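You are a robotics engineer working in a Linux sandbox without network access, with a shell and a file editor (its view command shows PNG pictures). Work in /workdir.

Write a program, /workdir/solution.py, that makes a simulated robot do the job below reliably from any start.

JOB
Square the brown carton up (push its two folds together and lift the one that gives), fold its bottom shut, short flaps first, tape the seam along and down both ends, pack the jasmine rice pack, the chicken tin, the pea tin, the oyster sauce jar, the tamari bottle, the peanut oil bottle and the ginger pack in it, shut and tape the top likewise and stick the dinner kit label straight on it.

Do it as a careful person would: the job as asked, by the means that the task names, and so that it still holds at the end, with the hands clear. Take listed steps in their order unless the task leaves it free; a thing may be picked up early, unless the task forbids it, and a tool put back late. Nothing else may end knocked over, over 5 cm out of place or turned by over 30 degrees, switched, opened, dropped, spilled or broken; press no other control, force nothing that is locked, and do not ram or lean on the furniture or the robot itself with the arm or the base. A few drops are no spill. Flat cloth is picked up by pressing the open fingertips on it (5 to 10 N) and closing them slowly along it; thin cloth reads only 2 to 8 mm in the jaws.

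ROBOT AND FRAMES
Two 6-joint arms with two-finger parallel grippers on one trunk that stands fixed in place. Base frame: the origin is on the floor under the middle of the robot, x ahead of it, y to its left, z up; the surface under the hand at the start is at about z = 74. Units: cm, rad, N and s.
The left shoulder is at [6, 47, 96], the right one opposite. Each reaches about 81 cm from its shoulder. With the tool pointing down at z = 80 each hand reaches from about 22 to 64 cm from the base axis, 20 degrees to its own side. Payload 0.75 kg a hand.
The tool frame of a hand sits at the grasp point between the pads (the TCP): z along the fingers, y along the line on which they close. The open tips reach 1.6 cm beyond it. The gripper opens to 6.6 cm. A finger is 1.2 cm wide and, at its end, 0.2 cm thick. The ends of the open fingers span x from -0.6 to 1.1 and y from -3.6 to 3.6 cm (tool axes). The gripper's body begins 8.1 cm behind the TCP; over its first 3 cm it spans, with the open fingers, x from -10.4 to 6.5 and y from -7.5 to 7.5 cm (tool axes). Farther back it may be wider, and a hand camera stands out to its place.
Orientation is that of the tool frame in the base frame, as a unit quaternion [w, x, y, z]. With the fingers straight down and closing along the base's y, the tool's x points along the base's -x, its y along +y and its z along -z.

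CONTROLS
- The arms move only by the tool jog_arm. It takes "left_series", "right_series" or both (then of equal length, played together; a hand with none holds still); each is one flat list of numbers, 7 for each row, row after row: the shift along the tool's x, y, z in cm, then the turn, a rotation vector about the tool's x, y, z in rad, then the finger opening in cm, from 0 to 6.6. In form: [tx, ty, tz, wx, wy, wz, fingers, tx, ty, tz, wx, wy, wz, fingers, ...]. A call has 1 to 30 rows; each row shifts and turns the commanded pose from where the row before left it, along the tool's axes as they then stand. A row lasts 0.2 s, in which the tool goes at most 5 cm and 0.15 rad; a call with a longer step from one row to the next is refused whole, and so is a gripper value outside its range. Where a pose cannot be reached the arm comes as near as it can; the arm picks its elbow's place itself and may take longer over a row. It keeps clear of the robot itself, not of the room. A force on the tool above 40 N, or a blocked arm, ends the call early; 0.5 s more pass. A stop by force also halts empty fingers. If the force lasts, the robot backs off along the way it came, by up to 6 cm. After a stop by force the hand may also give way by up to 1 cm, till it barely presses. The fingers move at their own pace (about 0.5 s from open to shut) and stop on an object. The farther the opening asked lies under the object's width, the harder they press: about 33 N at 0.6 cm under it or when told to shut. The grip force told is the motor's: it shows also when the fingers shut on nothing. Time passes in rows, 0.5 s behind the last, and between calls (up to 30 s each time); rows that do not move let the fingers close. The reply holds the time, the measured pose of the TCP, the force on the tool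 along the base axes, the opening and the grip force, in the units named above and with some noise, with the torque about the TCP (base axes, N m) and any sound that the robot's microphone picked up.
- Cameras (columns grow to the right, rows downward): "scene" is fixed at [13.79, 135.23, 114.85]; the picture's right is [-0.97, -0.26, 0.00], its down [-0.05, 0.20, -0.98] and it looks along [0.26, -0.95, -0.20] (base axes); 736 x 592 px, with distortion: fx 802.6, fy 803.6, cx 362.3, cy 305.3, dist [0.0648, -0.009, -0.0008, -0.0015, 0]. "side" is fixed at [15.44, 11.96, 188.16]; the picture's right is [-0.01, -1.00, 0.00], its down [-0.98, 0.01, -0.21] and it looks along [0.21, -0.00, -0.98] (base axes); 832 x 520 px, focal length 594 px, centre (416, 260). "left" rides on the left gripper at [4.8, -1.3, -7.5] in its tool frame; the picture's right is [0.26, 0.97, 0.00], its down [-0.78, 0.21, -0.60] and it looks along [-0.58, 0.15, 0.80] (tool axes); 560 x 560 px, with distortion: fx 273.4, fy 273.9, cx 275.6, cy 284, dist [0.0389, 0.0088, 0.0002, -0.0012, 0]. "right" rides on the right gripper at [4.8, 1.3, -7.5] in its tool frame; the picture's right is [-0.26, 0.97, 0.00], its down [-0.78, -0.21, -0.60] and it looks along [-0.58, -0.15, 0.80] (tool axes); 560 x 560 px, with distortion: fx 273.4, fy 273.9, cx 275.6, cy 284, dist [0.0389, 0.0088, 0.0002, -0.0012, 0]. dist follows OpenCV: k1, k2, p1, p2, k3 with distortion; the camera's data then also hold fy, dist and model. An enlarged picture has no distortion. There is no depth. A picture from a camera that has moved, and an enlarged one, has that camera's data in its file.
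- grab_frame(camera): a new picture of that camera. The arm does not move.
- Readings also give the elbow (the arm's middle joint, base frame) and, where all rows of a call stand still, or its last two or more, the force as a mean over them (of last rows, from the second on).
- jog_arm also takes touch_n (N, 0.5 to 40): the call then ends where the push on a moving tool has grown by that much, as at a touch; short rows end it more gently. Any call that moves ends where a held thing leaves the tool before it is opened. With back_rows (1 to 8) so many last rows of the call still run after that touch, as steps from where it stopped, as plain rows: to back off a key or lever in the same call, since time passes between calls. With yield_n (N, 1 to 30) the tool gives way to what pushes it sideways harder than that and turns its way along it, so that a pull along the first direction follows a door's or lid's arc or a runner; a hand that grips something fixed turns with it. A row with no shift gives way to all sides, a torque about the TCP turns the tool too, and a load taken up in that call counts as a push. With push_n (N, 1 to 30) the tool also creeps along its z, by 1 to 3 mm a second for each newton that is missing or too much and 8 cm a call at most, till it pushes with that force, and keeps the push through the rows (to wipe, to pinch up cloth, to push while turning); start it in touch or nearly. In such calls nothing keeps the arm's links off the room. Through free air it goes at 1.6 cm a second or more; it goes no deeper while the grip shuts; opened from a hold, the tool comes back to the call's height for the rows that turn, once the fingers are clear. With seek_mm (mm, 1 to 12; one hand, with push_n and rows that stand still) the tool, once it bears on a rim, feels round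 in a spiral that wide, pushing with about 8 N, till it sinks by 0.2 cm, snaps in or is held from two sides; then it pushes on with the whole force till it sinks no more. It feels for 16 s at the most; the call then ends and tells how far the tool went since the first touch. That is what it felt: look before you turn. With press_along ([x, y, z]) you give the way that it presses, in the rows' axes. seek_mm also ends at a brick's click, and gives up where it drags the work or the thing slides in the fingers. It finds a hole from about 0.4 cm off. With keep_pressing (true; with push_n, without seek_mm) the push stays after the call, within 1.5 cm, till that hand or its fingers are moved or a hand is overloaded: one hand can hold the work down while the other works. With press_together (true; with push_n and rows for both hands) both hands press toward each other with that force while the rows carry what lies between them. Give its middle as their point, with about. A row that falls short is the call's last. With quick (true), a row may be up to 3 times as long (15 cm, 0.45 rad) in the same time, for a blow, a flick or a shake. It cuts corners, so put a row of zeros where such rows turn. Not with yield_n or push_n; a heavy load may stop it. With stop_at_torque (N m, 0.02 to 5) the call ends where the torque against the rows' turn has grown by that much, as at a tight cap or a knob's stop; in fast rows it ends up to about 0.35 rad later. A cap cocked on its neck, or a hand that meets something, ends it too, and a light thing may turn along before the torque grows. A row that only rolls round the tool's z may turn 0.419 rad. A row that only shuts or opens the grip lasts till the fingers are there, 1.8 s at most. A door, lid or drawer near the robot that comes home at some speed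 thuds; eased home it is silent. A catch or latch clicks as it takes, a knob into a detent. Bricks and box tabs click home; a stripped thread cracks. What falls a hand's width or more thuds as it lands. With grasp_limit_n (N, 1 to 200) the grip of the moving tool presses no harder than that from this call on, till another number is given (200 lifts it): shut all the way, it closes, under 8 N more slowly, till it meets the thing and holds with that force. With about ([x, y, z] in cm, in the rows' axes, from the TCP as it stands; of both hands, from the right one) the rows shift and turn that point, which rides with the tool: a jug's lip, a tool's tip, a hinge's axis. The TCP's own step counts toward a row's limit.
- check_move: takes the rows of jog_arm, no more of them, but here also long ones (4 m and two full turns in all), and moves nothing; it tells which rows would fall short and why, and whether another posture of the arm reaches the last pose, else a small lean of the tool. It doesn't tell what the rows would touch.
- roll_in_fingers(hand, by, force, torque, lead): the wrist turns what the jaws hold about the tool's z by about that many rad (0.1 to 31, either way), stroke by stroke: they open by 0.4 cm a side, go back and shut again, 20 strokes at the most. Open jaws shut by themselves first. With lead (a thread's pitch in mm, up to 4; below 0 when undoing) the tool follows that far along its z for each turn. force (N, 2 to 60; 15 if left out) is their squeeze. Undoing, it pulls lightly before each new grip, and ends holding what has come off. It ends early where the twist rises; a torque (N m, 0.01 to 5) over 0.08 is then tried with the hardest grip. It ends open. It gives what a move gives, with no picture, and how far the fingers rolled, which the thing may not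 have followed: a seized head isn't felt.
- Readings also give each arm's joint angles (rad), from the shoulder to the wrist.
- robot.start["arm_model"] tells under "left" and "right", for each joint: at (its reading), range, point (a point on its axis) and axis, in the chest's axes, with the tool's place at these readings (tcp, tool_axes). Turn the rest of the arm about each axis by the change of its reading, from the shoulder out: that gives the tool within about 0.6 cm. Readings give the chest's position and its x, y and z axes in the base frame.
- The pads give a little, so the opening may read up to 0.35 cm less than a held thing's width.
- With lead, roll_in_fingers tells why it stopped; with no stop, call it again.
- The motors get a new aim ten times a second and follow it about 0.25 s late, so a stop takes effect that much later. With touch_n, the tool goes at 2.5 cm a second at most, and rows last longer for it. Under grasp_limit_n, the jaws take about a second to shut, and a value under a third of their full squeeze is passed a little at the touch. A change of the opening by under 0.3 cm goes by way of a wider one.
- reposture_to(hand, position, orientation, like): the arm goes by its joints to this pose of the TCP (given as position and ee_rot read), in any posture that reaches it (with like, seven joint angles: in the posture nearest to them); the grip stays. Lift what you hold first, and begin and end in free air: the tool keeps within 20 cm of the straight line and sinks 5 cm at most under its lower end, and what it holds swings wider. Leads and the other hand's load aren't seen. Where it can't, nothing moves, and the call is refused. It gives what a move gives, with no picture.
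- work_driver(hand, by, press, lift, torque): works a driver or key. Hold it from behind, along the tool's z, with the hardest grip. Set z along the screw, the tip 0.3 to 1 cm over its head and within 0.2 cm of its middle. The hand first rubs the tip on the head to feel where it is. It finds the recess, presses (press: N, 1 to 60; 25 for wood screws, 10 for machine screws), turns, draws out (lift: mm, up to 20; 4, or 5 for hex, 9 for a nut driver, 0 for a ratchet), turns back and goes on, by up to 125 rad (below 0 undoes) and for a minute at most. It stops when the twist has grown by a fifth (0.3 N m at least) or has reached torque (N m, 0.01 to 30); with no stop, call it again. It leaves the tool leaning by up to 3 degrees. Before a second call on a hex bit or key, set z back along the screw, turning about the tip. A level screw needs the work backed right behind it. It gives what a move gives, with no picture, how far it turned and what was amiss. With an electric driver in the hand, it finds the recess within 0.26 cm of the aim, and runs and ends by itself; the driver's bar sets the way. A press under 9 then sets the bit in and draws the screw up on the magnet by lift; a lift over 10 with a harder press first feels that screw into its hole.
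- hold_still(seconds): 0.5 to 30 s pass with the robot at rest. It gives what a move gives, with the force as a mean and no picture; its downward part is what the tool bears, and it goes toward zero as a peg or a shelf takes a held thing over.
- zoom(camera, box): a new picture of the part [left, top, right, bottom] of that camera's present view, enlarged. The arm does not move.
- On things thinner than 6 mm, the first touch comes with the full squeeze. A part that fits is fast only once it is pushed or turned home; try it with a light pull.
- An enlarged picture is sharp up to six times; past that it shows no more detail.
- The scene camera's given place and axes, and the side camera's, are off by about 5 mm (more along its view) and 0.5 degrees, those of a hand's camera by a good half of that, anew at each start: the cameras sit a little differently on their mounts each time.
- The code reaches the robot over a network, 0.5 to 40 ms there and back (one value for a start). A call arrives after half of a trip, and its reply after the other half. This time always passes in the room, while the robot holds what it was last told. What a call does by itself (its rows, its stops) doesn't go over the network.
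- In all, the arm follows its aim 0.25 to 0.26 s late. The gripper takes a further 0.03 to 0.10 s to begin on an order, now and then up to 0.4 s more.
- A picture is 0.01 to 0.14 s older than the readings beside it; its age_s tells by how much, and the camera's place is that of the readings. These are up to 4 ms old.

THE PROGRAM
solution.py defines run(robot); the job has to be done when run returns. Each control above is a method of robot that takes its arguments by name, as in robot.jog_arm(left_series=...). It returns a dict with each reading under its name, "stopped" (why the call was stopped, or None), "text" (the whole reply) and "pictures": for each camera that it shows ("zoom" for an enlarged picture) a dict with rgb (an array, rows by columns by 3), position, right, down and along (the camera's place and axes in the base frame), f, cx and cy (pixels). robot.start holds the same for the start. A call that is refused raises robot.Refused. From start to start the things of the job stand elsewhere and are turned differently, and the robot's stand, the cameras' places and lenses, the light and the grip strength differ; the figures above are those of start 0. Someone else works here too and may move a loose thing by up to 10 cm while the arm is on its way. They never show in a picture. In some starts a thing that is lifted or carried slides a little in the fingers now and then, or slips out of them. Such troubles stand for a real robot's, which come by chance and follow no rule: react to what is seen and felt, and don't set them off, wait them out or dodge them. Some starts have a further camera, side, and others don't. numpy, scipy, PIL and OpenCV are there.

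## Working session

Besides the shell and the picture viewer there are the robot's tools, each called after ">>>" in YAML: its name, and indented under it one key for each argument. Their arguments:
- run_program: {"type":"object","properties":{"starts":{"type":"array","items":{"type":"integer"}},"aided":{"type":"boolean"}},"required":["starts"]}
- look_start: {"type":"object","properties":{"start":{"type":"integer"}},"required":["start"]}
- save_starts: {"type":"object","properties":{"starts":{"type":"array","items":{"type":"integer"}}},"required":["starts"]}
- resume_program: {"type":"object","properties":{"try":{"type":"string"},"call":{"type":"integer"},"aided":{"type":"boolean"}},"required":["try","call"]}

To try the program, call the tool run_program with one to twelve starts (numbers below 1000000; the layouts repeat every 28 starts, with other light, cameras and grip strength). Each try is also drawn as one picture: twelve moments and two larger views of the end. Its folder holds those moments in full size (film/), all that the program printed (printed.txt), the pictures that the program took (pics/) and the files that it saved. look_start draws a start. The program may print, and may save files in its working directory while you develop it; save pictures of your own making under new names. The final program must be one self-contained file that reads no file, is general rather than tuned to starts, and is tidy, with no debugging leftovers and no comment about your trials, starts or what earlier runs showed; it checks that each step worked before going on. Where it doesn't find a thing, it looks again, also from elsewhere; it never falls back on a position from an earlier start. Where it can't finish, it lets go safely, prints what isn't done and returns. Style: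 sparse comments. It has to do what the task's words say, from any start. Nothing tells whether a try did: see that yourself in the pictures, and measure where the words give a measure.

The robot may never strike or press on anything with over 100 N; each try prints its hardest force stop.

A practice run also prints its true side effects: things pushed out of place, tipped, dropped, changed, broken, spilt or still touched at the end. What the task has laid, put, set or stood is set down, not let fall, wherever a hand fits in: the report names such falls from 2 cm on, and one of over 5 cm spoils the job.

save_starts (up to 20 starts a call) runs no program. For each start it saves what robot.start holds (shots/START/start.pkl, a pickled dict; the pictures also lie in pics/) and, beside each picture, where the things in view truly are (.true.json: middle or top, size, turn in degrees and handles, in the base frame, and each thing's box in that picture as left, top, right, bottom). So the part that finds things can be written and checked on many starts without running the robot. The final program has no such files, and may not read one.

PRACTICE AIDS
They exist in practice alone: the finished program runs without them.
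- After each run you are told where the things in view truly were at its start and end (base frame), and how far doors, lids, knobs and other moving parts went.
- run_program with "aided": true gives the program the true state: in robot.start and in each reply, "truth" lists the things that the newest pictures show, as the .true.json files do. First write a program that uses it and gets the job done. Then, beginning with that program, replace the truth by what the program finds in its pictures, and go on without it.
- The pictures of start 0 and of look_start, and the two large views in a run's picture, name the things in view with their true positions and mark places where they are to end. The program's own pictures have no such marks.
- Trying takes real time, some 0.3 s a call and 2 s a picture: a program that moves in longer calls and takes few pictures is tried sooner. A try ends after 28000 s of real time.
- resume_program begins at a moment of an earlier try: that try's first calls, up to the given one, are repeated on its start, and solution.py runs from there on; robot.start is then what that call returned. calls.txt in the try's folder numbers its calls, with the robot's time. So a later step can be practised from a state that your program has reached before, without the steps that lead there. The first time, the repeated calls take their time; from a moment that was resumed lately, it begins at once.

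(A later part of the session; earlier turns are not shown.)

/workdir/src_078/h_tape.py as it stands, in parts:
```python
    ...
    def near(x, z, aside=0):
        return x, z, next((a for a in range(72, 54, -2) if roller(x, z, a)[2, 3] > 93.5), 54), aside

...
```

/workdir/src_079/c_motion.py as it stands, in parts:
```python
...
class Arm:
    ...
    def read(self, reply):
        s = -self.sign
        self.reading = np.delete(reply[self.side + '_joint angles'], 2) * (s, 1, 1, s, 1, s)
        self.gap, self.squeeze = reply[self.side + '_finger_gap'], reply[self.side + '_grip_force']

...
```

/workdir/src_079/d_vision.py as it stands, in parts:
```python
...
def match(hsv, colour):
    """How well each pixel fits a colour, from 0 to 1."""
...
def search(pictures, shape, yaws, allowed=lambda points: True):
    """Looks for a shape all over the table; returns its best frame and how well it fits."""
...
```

```bash
cd /workdir && cat runs/079_start55/log.txt | cut -c1-220; tail -30 runs/079_start55/moves.txt | cut -c1-260
```

```text
  calibrate sup 0.93 (1.6,-0.9,0.3,-2.6,2.1,1.0) (1.9,-0.0,-0.4,-2.2,-2.9,0.5) at(36.9,-10.2) y101 S2 [0, 0, 0, 0] err(-0.1,0.3,-0.0)1
# m1 call 73 t 112 real 407 find everything
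  front 21.0 edge 45.0 jasm(-0.5,0.5)1 chic(-0.6,0.4) pea (-0.7,0.6) oyst(-0.5,0.3) tama(-0.4,0.3) pean(-0.5,0.1) ging(-0.7,0.3)1 tape(-0.0,0.4)1 labe(-0.0,1.0)0
  placed 88 (25.4,41.0) jasm(-0.7,-0.1)-0
   !! 98 stopped in row 4 (left hand): the held thing left the tool; the commanded pose is now the measured one
  RETRY 101 something slipped out of the fingers [('<lambda>', 1945), ('make_room', 1381), ('make_handy', 1270), ('set_aside', 1260), ('place', 1216)]
  placed 123 (34.6,41.0) chic(-0.5,0.1)
   !! 132 stopped in row 3 (left hand): the held thing left the tool; the commanded pose is now the measured one
  RETRY 135 something slipped out of the fingers [('<lambda>', 1945), ('make_room', 1381), ('make_handy', 1270), ('set_aside', 1260), ('pick', 1201)]
  placed 158 (25.5,33.5) oyst(-0.6,-0.6)
  placed 172 (33.1,33.5) tama(-0.3,0.1)
  placed 186 (61.6,32.0) ging(-0.4,0.4)1
# m2 call 187 t 256 real 798 make room
# m3 call 188 t 257 real 801 -
  measure 191 sup 0.91/112 at(36.8,-10.0) y101 S2 [0, 0, 0, 0] err(-0.2,0.6,-0.0)1 |  S=2
  measure 200 sup 0.94/99 at(46.1,5.9) y92 S2 [0, 0, 0, 0] err(-0.4,0.5,-0.0)1 |  S=2
  measure 217 sup 0.41/114 at(45.3,9.3) y91 S3 [0, 0, 0, 0] err(-0.6,0.5,-0.0)1 |  S=2
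  RETRY 217 the carton did not open [('open_up', 1433)]
  measure 222 sup 0.97/159 at(45.2,9.4) y91 S3 [0, 0, 0, 0] err(-0.8,0.6,-0.0)1 |  S=2
  measure 231 sup 0.95/100 at(46.3,7.0) y89 S2 [0, 0, 0, 0] err(-0.4,0.5,-0.0)1 |  S=2
  measure 248 sup 0.43/106 at(45.6,10.7) y88 S2 [0, 0, 0, 0] err(-0.7,0.5,-0.0)1 |  S=2
  RETRY 248 the carton did not open [('open_up', 1433)]
  measure 253 sup 0.96/154 at(45.7,10.8) y88 S2 [0, 0, 0, 0] err(-0.7,0.6,-0.0)1 |  S=2
  measure 262 sup 0.94/101 at(45.9,7.1) y89 S2 [0, 0, 0, 0] err(-0.7,0.6,-0.0)1 |  S=2
  measure 279 sup 0.61/173 at(46.0,4.9) y90 S31 [0, 0, 0, 0] err(-0.5,0.5,-0.0)1 |  S=31
# m4 call 280 t 406 real 1223 open the carton
  measure 291 sup 0.79/166 at(41.3,-3.0) y53 S37 [2, -4, -4, 2] err(-0.1,0.3,0.3)1 |  S=37
# m5 call 292 t 432 real 1293 stand it up
  measure 307 sup 0.69/246 at(37.8,-0.3) y-36 S88 [-3, 5, 0, -9] err(0.1,0.6,-0.6)0 |  S=87 bb=-2
# m6 call 308 t 457 real 1391 square it
  measure 328 sup 0.76/153 at(37.7,-0.6) y-36 S92 [91, 1, 92, -1] err(-0.1,0.4,0.0)1 |  S=92 lb=92 rb=90
  flaps 328 True [-37, -19, -13, -21, -17, -12]  S=92 lb=92 rb=90
  measure 342 sup 0.72/80 at(37.9,-0.3) y-36 S92 [90, 90, 90, 90] err(-0.2,0.9,-0.1)1 | S=92 bb=90 fb=90 lb=92 rb=90
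  flaps 342 True [0, -4, 0, -7, -7, -8] S=92 bb=90 fb=90 lb=92 rb=90
# m7 call 343 t 548 real 1651 fold the bottom
  gun 356 (0.2,0.5,-0.0) (-1.1,-6.8,-2.8) sup 0.76  R(9.2,2.0,4.8)T(9.0,2.2,4.7)t98
  gun 359 (0.2,0.6,0.0) (-0.6,-6.8,-3.2) sup 0.88  R(9.0,0.1,3.7)T(8.6,-0.1,3.7)t90
  gun 370 (0.2,0.6,0.1) (-0.6,-7.6,-3.0) sup 0.84  R(8.9,0.3,3.8)T(8.7,0.1,3.4)t91
  gun 381 (0.1,0.5,0.2) (-0.4,-6.6,-2.9) sup 0.84  R(9.6,-0.6,3.8)T(9.6,-0.8,3.3)t89
   !! 408 stopped in row 16 (right hand): the held thing left the tool; the commanded pose is now the measured one
FAIL 7 tape the bottom Trouble('something slipped out of the fingers') [('move', 534), ('move', 692), ('follow', 672), ('play', 661), ('check_load', 440)]
387 615.8 tape:1865 run_gun:1826 roll:1772 | r (42.6,-4.1,112.7) e(0.2,-0.4,0.4) F[4, 3, 9] g2.19 R(3.6,-0.4,1.7)T(3.5,-0.8,1.3)t89 P8-2.4 S=92 bb=90 fb=90 rb=91 C(42.5,5.7,87.6) y143 t90
   -- 388 {'heard': 'rip, rip'}
388 617.6 tape:1865 run_gun:1826 roll:1772 | r (39.3,-1.7,112.8) e(0.1,-0.4,0.5) F[3, 1, 10] g2.19 R(-0.6,-0.4,1.8)T(-0.5,-1.0,1.3)t89 P8-2.7 S=92 bb=90 fb=90 rb=91 C(42.5,5.7,87.6) y143 t90
389 619.1 tape:1865 run_gun:1830 | l (31.3,17.1,101.0) e(0.2,-0.3,0.1) F[3, -6, 1] g6.6 S=92 bb=90 fb=90 lb=92 rb=91 C(42.5,5.8,87.6) y143 t90
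   -- 390 {'heard': 'rip'}
390 620.8 tape:1865 run_gun:1832 roll:1772 | r (35.5,1.0,112.9) e(0.0,-0.3,0.6) F[-1, -7, 9] g2.19 R(-4.7,-0.3,1.8)T(-4.7,-0.8,1.3)t89 P8-0.8 S=92 bb=90 fb=90 lb=92 rb=91 C(42.5,5.8,87.6) y143 t90
391 624.0 tape:1865 run_gun:1833 | l (46.6,7.9,98.2) e(0.0,0.1,0.3) F[-10, 7, -2] g6.6 S=92 bb=90 fb=90 lb=92 rb=91 C(42.5,5.8,87.6) y143 t90
392 625.8 tape:1865 run_gun:1834 | l (44.6,2.7,95.1) e(0.1,-0.1,0.2) F[0, 0, 4] g6.6 S=92 bb=90 fb=90 lb=92 rb=91 C(42.5,5.8,87.6) y143 t90
393 626.9 tape:1865 run_gun:1835 | l (44.5,2.7,95.0) e(-0.1,-0.1,0.1) F[3, -3, 25] g6.6 P10+0.1 S=92 bb=90 fb=90 lb=92 rb=91 C(42.5,5.8,87.6) y143 t90
   -- 394 {'heard': 'rip'}
394 628.2 tape:1865 run_gun:1836 roll:1772 | r (33.3,3.0,112.9) e(0.3,-0.1,0.6) F[0, -8, 11] g2.19 R(-7.5,0.1,1.9)T(-7.5,-0.5,1.3)t89 P8-1.3 S=92 bb=90 fb=90 lb=92 rb=91 C(42.5,5.8,87.6) y143 t90
   -- 395 {'heard': 'rip'}
395 629.4 tape:1865 run_gun:1836 roll:1772 | r (31.5,4.3,112.8) e(0.1,0.0,0.5) F[-1, -8, 11] g2.19 R(-9.9,0.0,1.8)T(-10.0,-0.7,1.3)t89 P8-0.5 S=92 bb=90 fb=90 lb=92 rb=91 C(42.5,5.8,87.6) y143 t90
396 632.3 tape:1865 run_gun:1837 down_near_wall:1812 swing:1762 | r (23.1,10.2,114.1) e(0.2,-0.1,0.9) F[-1, -11, -6] g2.2 R(-14.2,0.2,3.4)T(-14.1,-0.1,2.6)t92 S=92 bb=90 fb=90 lb=92 rb=91 C(42.5,5.8,87.6) y143 t90
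397 635.3 tape:1865 run_gun:1837 down_near_wall:1814 swing:1762 | r (13.6,17.1,102.1) e(0.1,0.0,1.1) F[1, -12, -1] g2.19 R(-14.4,0.2,-0.2)T(-13.4,-0.1,-0.5)t92 S=92 bb=90 fb=90 lb=92 rb=91 C(42.5,5.8,87.6) y143 t90
   -- 398 {'heard': 'rip'}
398 636.4 tape:1865 run_gun:1837 down_near_wall:1815 roll:1772 | r (14.7,15.8,100.2) e(-0.5,0.0,-0.9) F[-5, 16, -8] g2.25 R(-12.9,-0.4,-2.1)T(-12.7,-0.9,-3.6)t91 P2+1.0 S=92 bb=90 fb=90 lb=92 rb=91 C(42.5,5.8,87.6) y143 t90
399 637.2 tape:1865 run_gun:1837 down_near_wall:1815 roll:1772 | r (15.0,15.7,100.4) e(-0.3,-0.1,-0.6) F[-6, 5, -9] g2.38 R(-12.1,-0.5,-0.9)T(-12.7,-1.0,-3.8)t91 P5-0.1 S=92 bb=90 fb=90 lb=92 rb=91 C(42.5,5.8,87.6) y143 t90
400 638.2 tape:1865 run_gun:1837 down_near_wall:1815 roll:1772 | r (15.4,15.7,100.7) e(0.2,-0.2,-0.3) F[-6, 14, -10] g2.54 R(-11.2,-0.4,0.3)T(-12.6,-1.1,-3.6)t91 P6+0.3 S=92 bb=90 fb=90 lb=92 rb=91 C(42.5,5.8,87.6) y143 t90
401 639.1 tape:1865 run_gun:1837 down_near_wall:1815 roll:1772 | r (15.5,15.5,100.9) e(0.3,-0.3,0.9) F[-5, 3, -2] g2.65 R(-10.6,-0.4,1.5)T(-12.7,-1.1,-3.6)t92 P6-0.1 S=92 bb=90 fb=90 lb=92 rb=91 C(42.5,5.7,87.6) y143 t90
   -- 402 {'heard': 'rip'}
402 640.0 tape:1865 run_gun:1837 down_near_wall:1815 roll:1772 | r (15.3,15.7,99.9) e(0.1,-0.1,1.0) F[-8, 5, 0] g2.7 R(-10.5,-0.3,1.7)T(-12.4,-1.1,-3.6)t92 P6-1.0 S=92 bb=90 fb=90 lb=92 rb=91 C(42.5,5.6,87.6) y144 t90
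403 641.0 tape:1865 run_gun:1837 down_near_wall:1815 roll:1772 | r (15.2,15.7,98.1) e(0.0,-0.1,0.4) F[-7, 3, 0] g2.7 R(-10.4,-0.3,0.7)T(-12.6,-0.8,-4.8)t92 P6-1.4 S=92 bb=90 fb=90 lb=92 rb=91 C(42.6,5.5,87.6) y146 t90
   -- 404 {'heard': 'snap'}
404 645.8 tape:1865 run_gun:1837 down_near_wall:1817 swing:1762 | r (22.8,10.7,116.0) e(0.2,0.1,-0.1) F[0, 2, -9] g2.29 R(-17.7,0.2,4.9)T(-20.1,0.9,4.2)t90 S=92 bb=90 fb=90 lb=92 rb=91 C(42.6,5.5,87.6) y146 t90
406 653.6 tape:1865 run_gun:1838 return_gun:1740 | r (45.6,-40.5,114.4) e(-0.6,-0.1,0.6) F[1, 1, -1] g2.17 R(40.1,-23.0,7.6)T(39.1,-26.7,6.9)t92 S=92 bb=90 fb=90 lb=92 rb=91 C(42.6,5.5,87.6) y146 t90
407 655.1 tape:1865 run_gun:1838 return_gun:1741 | r (46.0,-40.7,97.4) e(-0.2,-0.3,0.7) F[1, 0, -2] g2.17 R(40.6,-22.7,-9.2)T(39.5,-26.3,-9.8)t92 S=92 bb=90 fb=90 lb=92 rb=91 C(42.6,5.5,87.6) y146 t90
   !! 408 stopped in row 16 (right hand): the held thing left the tool; the commanded pose is now the measured one
411 660.7 tape:1865 run_gun:1838 return_gun:1743 | r (40.7,-39.5,81.0) e(0.0,0.0,0.0) F[-4, 1, 3] g0.0 S=92 bb=90 fb=90 lb=92 rb=91 C(42.7,5.6,87.6) y146 t90
FAIL 7 tape the bottom Trouble('something slipped out of the fingers') [('move', 534), ('move', 692), ('follow', 672), ('play', 661), ('check_load', 440)]
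```

```bash
cd /workdir && cat > dev/pry.py <<'E'
import re,glob,sys,numpy as np
for d in sorted(glob.glob('/workdir/runs/%s_*'%sys.argv[1])):
    L=open(d+'/moves.txt').read().split('\n'); far=[];near=[];o=''
    for l in L:
        m=re.search(r'\| r .* g([\d.]+) R\(([^)]*)\)(?:T\(([^)]*)\))?',l)
        if not m: continue
        g=float(m[1]); e=np.array(eval(m[3]))-eval(m[2]) if m[3] else None
        if 'up_far' in l: far.append(g)
        elif 'down_near' in l: near.append(g); last=(g,e)
        elif 'return_gun' in l and near:
            o+=' || w%.2f far %.2f near %.2f after %.2f %s ret %.2f %s'%(min(far),max(far),max(near),last[0],None if last[1] is None else last[1].round(1),g,None if e is None else e.round(1)); far=[];near=[]
    print(d[-7:],o)
E
python3 dev/pry.py 079; python3 dev/pry.py 078; sed -n 1,222p src/b_shapes.py | grep -n -A22 "def gun_shape"
```

```text
start29  || w2.16 far 2.30 near 2.51 after 2.29 [-1.1 -0.9  0. ] ret 2.19 [ 1.1 -0.6  0.2] || w2.13 far 2.45 near 2.61 after 2.26 None ret 2.19 None
start38  || w2.17 far 2.20 near 2.36 after 2.17 [ 0.2 -0.5  0. ] ret 2.18 [0.5 0.4 0.3]
start42  || w2.20 far 2.35 near 2.53 after 2.24 [-1.2  0.2  0.1] ret 2.20 [ 0.2 -1.1  0.4] || w2.17 far 2.85 near 2.87 after 2.24 [-1.1  1.1 -1. ] ret 2.18 [ 0.4 -0.8 -0.5]
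start43 
start45  || w2.17 far 2.38 near 2.57 after 2.35 [-1.9  0.1  0.1] ret 2.21 [ 0.3 -1.3 -0.1] || w2.18 far 2.59 near 2.62 after 2.32 [-2.1  0.3 -0.1] ret 2.19 [ 0.4 -2.2 -0.1]
start47  || w2.17 far 2.53 near 2.66 after 2.27 [-1.9 -0.3 -0.3] ret 2.16 [ 1.1 -0.7 -0.3]
start52  || w2.18 far 2.48 near 2.72 after 2.33 [-2.1  0.2 -0.3] ret 2.21 [ 0.8 -1.2 -0.2] || w2.19 far 2.64 near 2.78 after 2.31 [-2.2  1.2 -0.7] ret 2.18 [-0.1 -2.1 -0.3]
start55  || w2.19 far 2.50 near 2.70 after 2.29 [-2.4  0.7 -0.7] ret 2.17 [-1.  -3.7 -0.7]
start56  || w2.19 far 2.21 near 2.44 after 2.18 [-0.3  0.5  0. ] ret 2.17 [ 0.6  0.6 -0.4] || w2.18 far 2.41 near 2.53 after 2.20 [-0.6  0.8 -0.2] ret 2.19 [-0.5 -0.7 -0.3]
start69  || w2.18 far 2.28 near 2.47 after 2.25 [-0.9  0.1  0. ] ret 2.16 [ 0.4 -0.5 -0.3] || w2.20 far 2.49 near 2.43 after 2.23 None ret 2.16 None
start74  || w2.20 far 2.54 near 3.03 after 2.38 [-2.  -0.6 -0.8] ret 2.23 [ 2.5 -2.5 -1.1] || w2.19 far 2.69 near 2.89 after 2.36 [-2.4  0.2 -0.7] ret 2.23 [ 0.3 -5.6 -1.1] || w2.20 far 2.67 near 2.83 after 2.38 [-2.4  1.3 -0.6] ret 2.24 [-0.5 -4.7 -1.2]
start82  || w2.18 far 2.35 near 2.29 after 2.26 [-1.4 -0.3  0.3] ret 2.20 [ 0.4 -3.3  0.7] || w2.18 far 2.45 near 2.67 after 2.20 [ 0.   0.5 -0.5] ret 2.15 [ 0.3 -0.7  0. ]
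start28 
start33 
start39 
start40 
start41 
start44 
start48 
start49 
start50 
start51 
start53 
start54 
169:def gun_shape(T):
170-    roll = T @ shift(4.15, 1.1, 0)
171-    return [drum(roll, 5.25, 0.5, 5.2, 'amber'), drum(roll, 3.6, 5.2, 5.3, 'red'),
172-            Part(T, (-15.35, -2.7, 1.6), (-2, -0.7, 4.2), 'red'), drum(T @ shift(14.1, -5, 0), 1.25, 0.3, 5.5, 'black')]
173-
174-
175-def tape_shape(T):
176-    """The tape on the gun, from the roll to the roller."""
177-    roller = T @ spot(14.1, -5, 0, -12)
178-    return [drum(T @ shift(4.15, 1.1, 0), 5.25, 0.5, 5.3, 'tape'), drum(roller, 1.3, 0.5, 5.3, 'tape'),
179-            Part(roller, (-9, -1.3, 0.5), (0, 0, 5.3), 'tape')]
180-
181-
182-def label_shape(T):
183-    return [Part(T, (-5.7, -3.8, -0.02), (2.5, 3.8, 0.02), 'white'), Part(T, (2.5, -3.8, -0.02), (5.7, 3.8, 0.02), 'red')]
184-
185-
186-def feeder_shape(T):
187-    return label_shape(T @ shift(0, 0, 7.5)) + [Part(T, (-2.3, -5.9, 0), (8.6, 5.9, 7.2), 'black')]
188-
189-
190-SHAPES = {
191-    'jasmine rice pack': pack_shape(5.6, 4, 8.8, 'rust'),
```

```bash
cd /workdir && sed -n 150,168p src/b_shapes.py; sed -n 190,222p src/b_shapes.py; cat > dev/gp.py <<'E'
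import re,glob,sys,numpy as np,collections
G=collections.defaultdict(list)
for d in sorted(sum([glob.glob('/workdir/runs/%s_*'%a) for a in sys.argv[1:]],[])):
    L=open(d+'/moves.txt').read().split('\n'); name=None; seq=[]
    for i,l in enumerate(L):
        m=re.match(r'  sight \d+ q\S+ moved \S+ (....)',l)
        if m: name=m[1]; seq=[]
        m=re.search(r'(clasp|pick|place|lower):\d+ \| . \(([^)]*)\) e\(([^)]*)\) .* g([\d.]+)',l)
        if m and name: seq.append((float(m[4]),eval(m[2])[2]))
        if ('placed' in l or 'left the tool' in l) and seq and name not in('tape','labe'):
            G[name].append(('!' if 'left' in l else '')+'%.2f'%seq[0][0]+('>%.2f'%seq[1][0] if len(seq)>1 and abs(seq[1][0]-seq[0][0])>.08 else '')+('[%s n%d z%.1f]'%(d[-11:],len(seq),seq[0][1]) if 'left' in l else '')); seq=[]; name=None
for n in G: print(n,' '.join(sorted(G[n],key=lambda s:s.strip('!'))))
E
python3 dev/gp.py 076 078 079; grep -n -B12 -A3 "left the tool" runs/079_start38/moves.txt | cut -c1-200
```

```text
            for frame in (self.flap(k, self.upper[k]), self.flap(k, self.lower, -1)):
                parts.append(Part(frame, (-t, 0.3 - w, 0), (t, w - 0.3, 7.97), 'brown'))
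        return parts

    def outline(self):
        points = np.array([part.frame[:3, 3] for part in self.parts()])
        return points.mean(0) + 1.4 * (points - points.mean(0))


def pack_shape(length, width, height, colour):
    return lambda T: [Part(T, (-length / 2, -width / 2, 0), (length / 2, width / 2, height), colour)]


def round_shape(*bands):
    """Bands of (radius, top, colour) from the foot up."""
    bottoms = [0] + [top for _, top, _ in bands]
    return lambda T: [drum(T, radius, bottom, top, colour) for bottom, (radius, top, colour) in zip(bottoms, bands)]


SHAPES = {
    'jasmine rice pack': pack_shape(5.6, 4, 8.8, 'rust'),
    'chicken tin': round_shape((2.7, 5.75, 'yellow'), (2.7, 6, 'metal')),
    'pea tin': round_shape((2.7, 7.15, 'green'), (2.7, 7.4, 'metal')),
    'oyster sauce jar': round_shape((2.3, 3.8, 'blue'), (2.1, 5.1, 'sauce'), (2, 6.6, 'blue')),
    'tamari bottle': round_shape((2, 4.9, 'red'), (1.9, 6, 'sauce'), (1, 7.4, 'sauce'), (1.1, 9, 'red')),
    'peanut oil bottle': round_shape((1.8, 4.3, 'black'), (1.7, 5.3, 'amber'), (1, 6.4, 'amber'), (1.1, 8, 'black')),
    'ginger pack': pack_shape(4.4, 3, 6, 'purple'),
    'tape gun': gun_shape,
    'label feeder': feeder_shape}


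class Thing:
    """Something loose, with its frame under its foot."""

    def __init__(self, name):
        self.name, self.frame, self.lost = name, None, False
        parts = self.shape(np.eye(4))
        self.height, self.head = parts[-1].frame[2, 3] + parts[-1].half[2], 2 * parts[-1].half[:2]
        self.round, self.bite = all(part.curved for part in parts), 1.9 if len(parts) < 3 else 1.45
        self.yaws = [0] if self.round else range(0, 180, 30) if len(parts) == 1 else range(0, 360, 15)
        self.fallen_yaws = range(-110, 70 if len(parts) < 3 else 250, 20)
        self.sides = [shift(self.height / 2, 0, parts[0].half[k]) @ turn(Y, -90) @ turn(Z, 90 * k) for k in range(2 - self.round)]

    @property
    def fallen(self):
        return self.frame is not None and self.frame[2, 2] < 0.5

    def shape(self, frame):
        return SHAPES[self.name](frame)

    def parts(self):
        return [] if self.frame is None else self.shape(self.frame)
jasm 3.91 3.92 3.92 3.93 3.93 3.93 3.94 3.94 3.94 3.94 3.94 3.94 3.94 3.94 3.95 3.95 3.95 3.95 3.95 3.95 3.95 3.95 3.95 3.95 3.95 3.95 3.95 3.96 3.96 3.96 3.96 3.96 3.97 3.97 3.97 3.97 3.97 3.97 3.97 3.97 3.98 3.98 3.98 3.98 3.99 4.01 4.01 4.02 5.53 5.55 5.59 5.72 5.81 5.90
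chic 5.23 5.25 5.25 5.26 5.26 5.26 5.26 5.27 5.27 5.27 5.27 5.27 5.27 5.27 5.27 5.28 5.28 5.28 5.28 5.28 5.28 5.28 5.28 5.29 5.29 5.29 5.29 5.29 5.29 5.29 5.29 5.29 5.29 5.29 !5.29>5.38[079_start55 n2 z79.7] 5.30 5.30 5.30 5.30 5.30 5.30 5.30 5.30 5.30 5.31 5.31 5.31 5.31 5.31 5.31 5.31 5.31 5.32 5.33
oyst 3.93 3.94 3.95 3.95 3.95 3.96 3.96 3.96 3.96 3.96 3.97 3.97 3.97 3.97 3.97 3.97 3.97 3.97 3.98 3.98 3.98 3.98 3.98 3.98 3.98 3.99 3.99 3.99 3.99 3.99 4.00 4.00 4.00 4.00 4.00 4.00 4.00 !4.00>4.11[079_start45 n2 z80.5] 4.01 4.01 4.01 4.01 4.02 4.04 4.04 4.04 4.06 4.06 4.06 4.07 4.09 4.09 4.12 !4.18[079_start38 n2 z80.6] 4.19
pean 2.15 2.16 2.17 2.17 2.17 2.17 2.17 2.17 2.17 2.18 2.18 2.18 2.18 2.18 2.18 2.18 2.18 2.18 2.19 2.19 2.19 2.19 2.19 2.19 2.19 2.19 2.19 2.19 2.19 2.19 2.19 2.19 2.20 2.20 2.20 2.20 2.21 2.21 2.21 2.22 2.22 2.22 2.22 2.23
ging 2.81 2.82 2.82 2.82 2.82 2.82 2.82 2.83 2.83 2.83 2.83 2.83 2.83 2.84 2.84 2.84 2.84 2.84 2.84 2.84 2.84 2.84 2.84 2.84 2.84 2.85 2.85 2.85 2.85 2.85 2.85 2.85 2.86 2.86 2.86 2.86 2.86 2.87 2.89 4.20 4.20 4.21 4.21 4.22 4.24 4.24 4.25 4.27 4.27 4.27 4.31 4.37
pea  5.27 5.28 5.28 5.28 5.28 5.28 5.28 5.28 5.28 5.29 5.29 5.29 5.29 !5.29[079_start55 n1 z81.0] 5.30 5.30 5.30 5.30 5.30 5.30 5.30 5.30 5.30 5.30 5.30 5.30 5.30 5.31 5.31 5.31 5.31 5.31 5.31 5.31 5.31 5.31 !5.31>5.43[078_start41 n2 z81.3] 5.32 5.32 5.32 5.32 5.32 5.32 5.32 5.32 5.32 5.33 5.33 5.33 5.33 5.34 5.34 5.34 5.34
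tama 2.16 2.16 2.17 2.17 2.18 2.18 2.18 2.18 2.18 2.18 2.19 2.19 2.19 2.19 2.19 2.19 2.19 2.19 2.19 2.19 2.19 2.20 2.20 2.20 2.20 2.20 2.20 2.20 2.20 2.20 2.21 2.21 2.21 2.21 2.22 2.22 2.23 2.23 2.24 2.26 2.27 2.29 2.33>2.22 2.37>2.22 2.38 2.38 2.39>2.24 2.40
322-391 687.3 pack:1292 place:1224 | l (40.7,-8.2,93.4) e(0.1,0.0,-1.2) F[-2, 2, -5] g6.17 S=92 bt=-68 ft=-70 rb=90 rt=-68 C(41.5,4.7,79.7) y-34 t90
323-  placed 391 (40.7,-8.5) pea (0.4,-0.1)
324-# m14 call 392 t 688 real 2213 pack the pea tin
325-393 690.8 pack:1288 measure:1103 look:1003 | l (27.3,14.6,107.9) e(0.0,-0.2,-0.1) F[6, -7, 4] g6.58 S=92 bt=-68 ft=-70 lb=90 lt=-61 C(41.5,4.7,79.7) y-34 t90
326-  measure 395 sup 0.90/156 at(36.8,-1.6) y-34 S88 [-72, -70, -60, -71] err(0.0,0.3,0.1)0 | S=92 bt=-68 ft=-70 lb=90 lt=-61
327-396 694.6 pack:1292 pick:1191 | l (30.9,34.7,89.2) e(-0.0,-0.0,0.0) F[6, -2, 0] g6.58 S=92 ft=-70 lt=-61 C(41.5,4.7,79.7) y-34 t90
328-  sight 398 q0.66 moved 0.1 oyst(0.3,0.1)
329-399 696.8 pack:1292 pick:1193 | l (31.9,31.9,83.6) e(-0.1,-0.1,-0.1) F[2, 0, 4] g6.58 S=92 fb=90 ft=-70 lb=90 lt=-61 C(41.5,4.7,79.7) y-34 t90
330-  sight 401 q0.60 moved 0.1 oyst(0.4,0.0)
331-402 699.3 pack:1292 pick:1197 straddle:1179 | l (32.0,32.0,80.6) e(-0.2,-0.0,-0.1) F[2, 0, 4] g6.01 S=92 fb=90 ft=-70 lb=90 lt=-61 C(41.5,4.7,79.7) y-34 t90
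332-403 700.7 pack:1292 pick:1198 | l (32.0,32.0,80.6) e(-0.2,-0.1,-0.1) F[1, 1, 8] g4.18 S=92 fb=90 ft=-70 lb=90 lt=-61 C(41.5,4.7,79.7) y-34 t90
333-404 701.8 pack:1292 pick:1201 | l (32.2,31.8,85.6) e(0.1,-0.2,-0.2) F[-1, 1, -7] g4.19 S=92 fb=90 ft=-70 lb=90 lt=-61 C(41.5,4.7,79.7) y-34 t90
334:   !! 405 stopped in row 3 (left hand): the held thing left the tool; the commanded pose is now the measured one
335-   -- 405 {'heard': 'crash'}
336-408 705.9 pack:1292 place:1216 | l (33.4,31.1,90.5) e(-0.0,0.1,-0.2) F[-2, 1, -5] g0.01 S=92 fb=90 ft=-70 lb=90 lt=-61 C(41.5,4.7,79.7) y-34 t90
337-   branch 408 [-1.1  0.6  1.1  0.3  1.1 -0.8] [-0.3 -0.2  2.5 -0.6  0.5  1.3]
```

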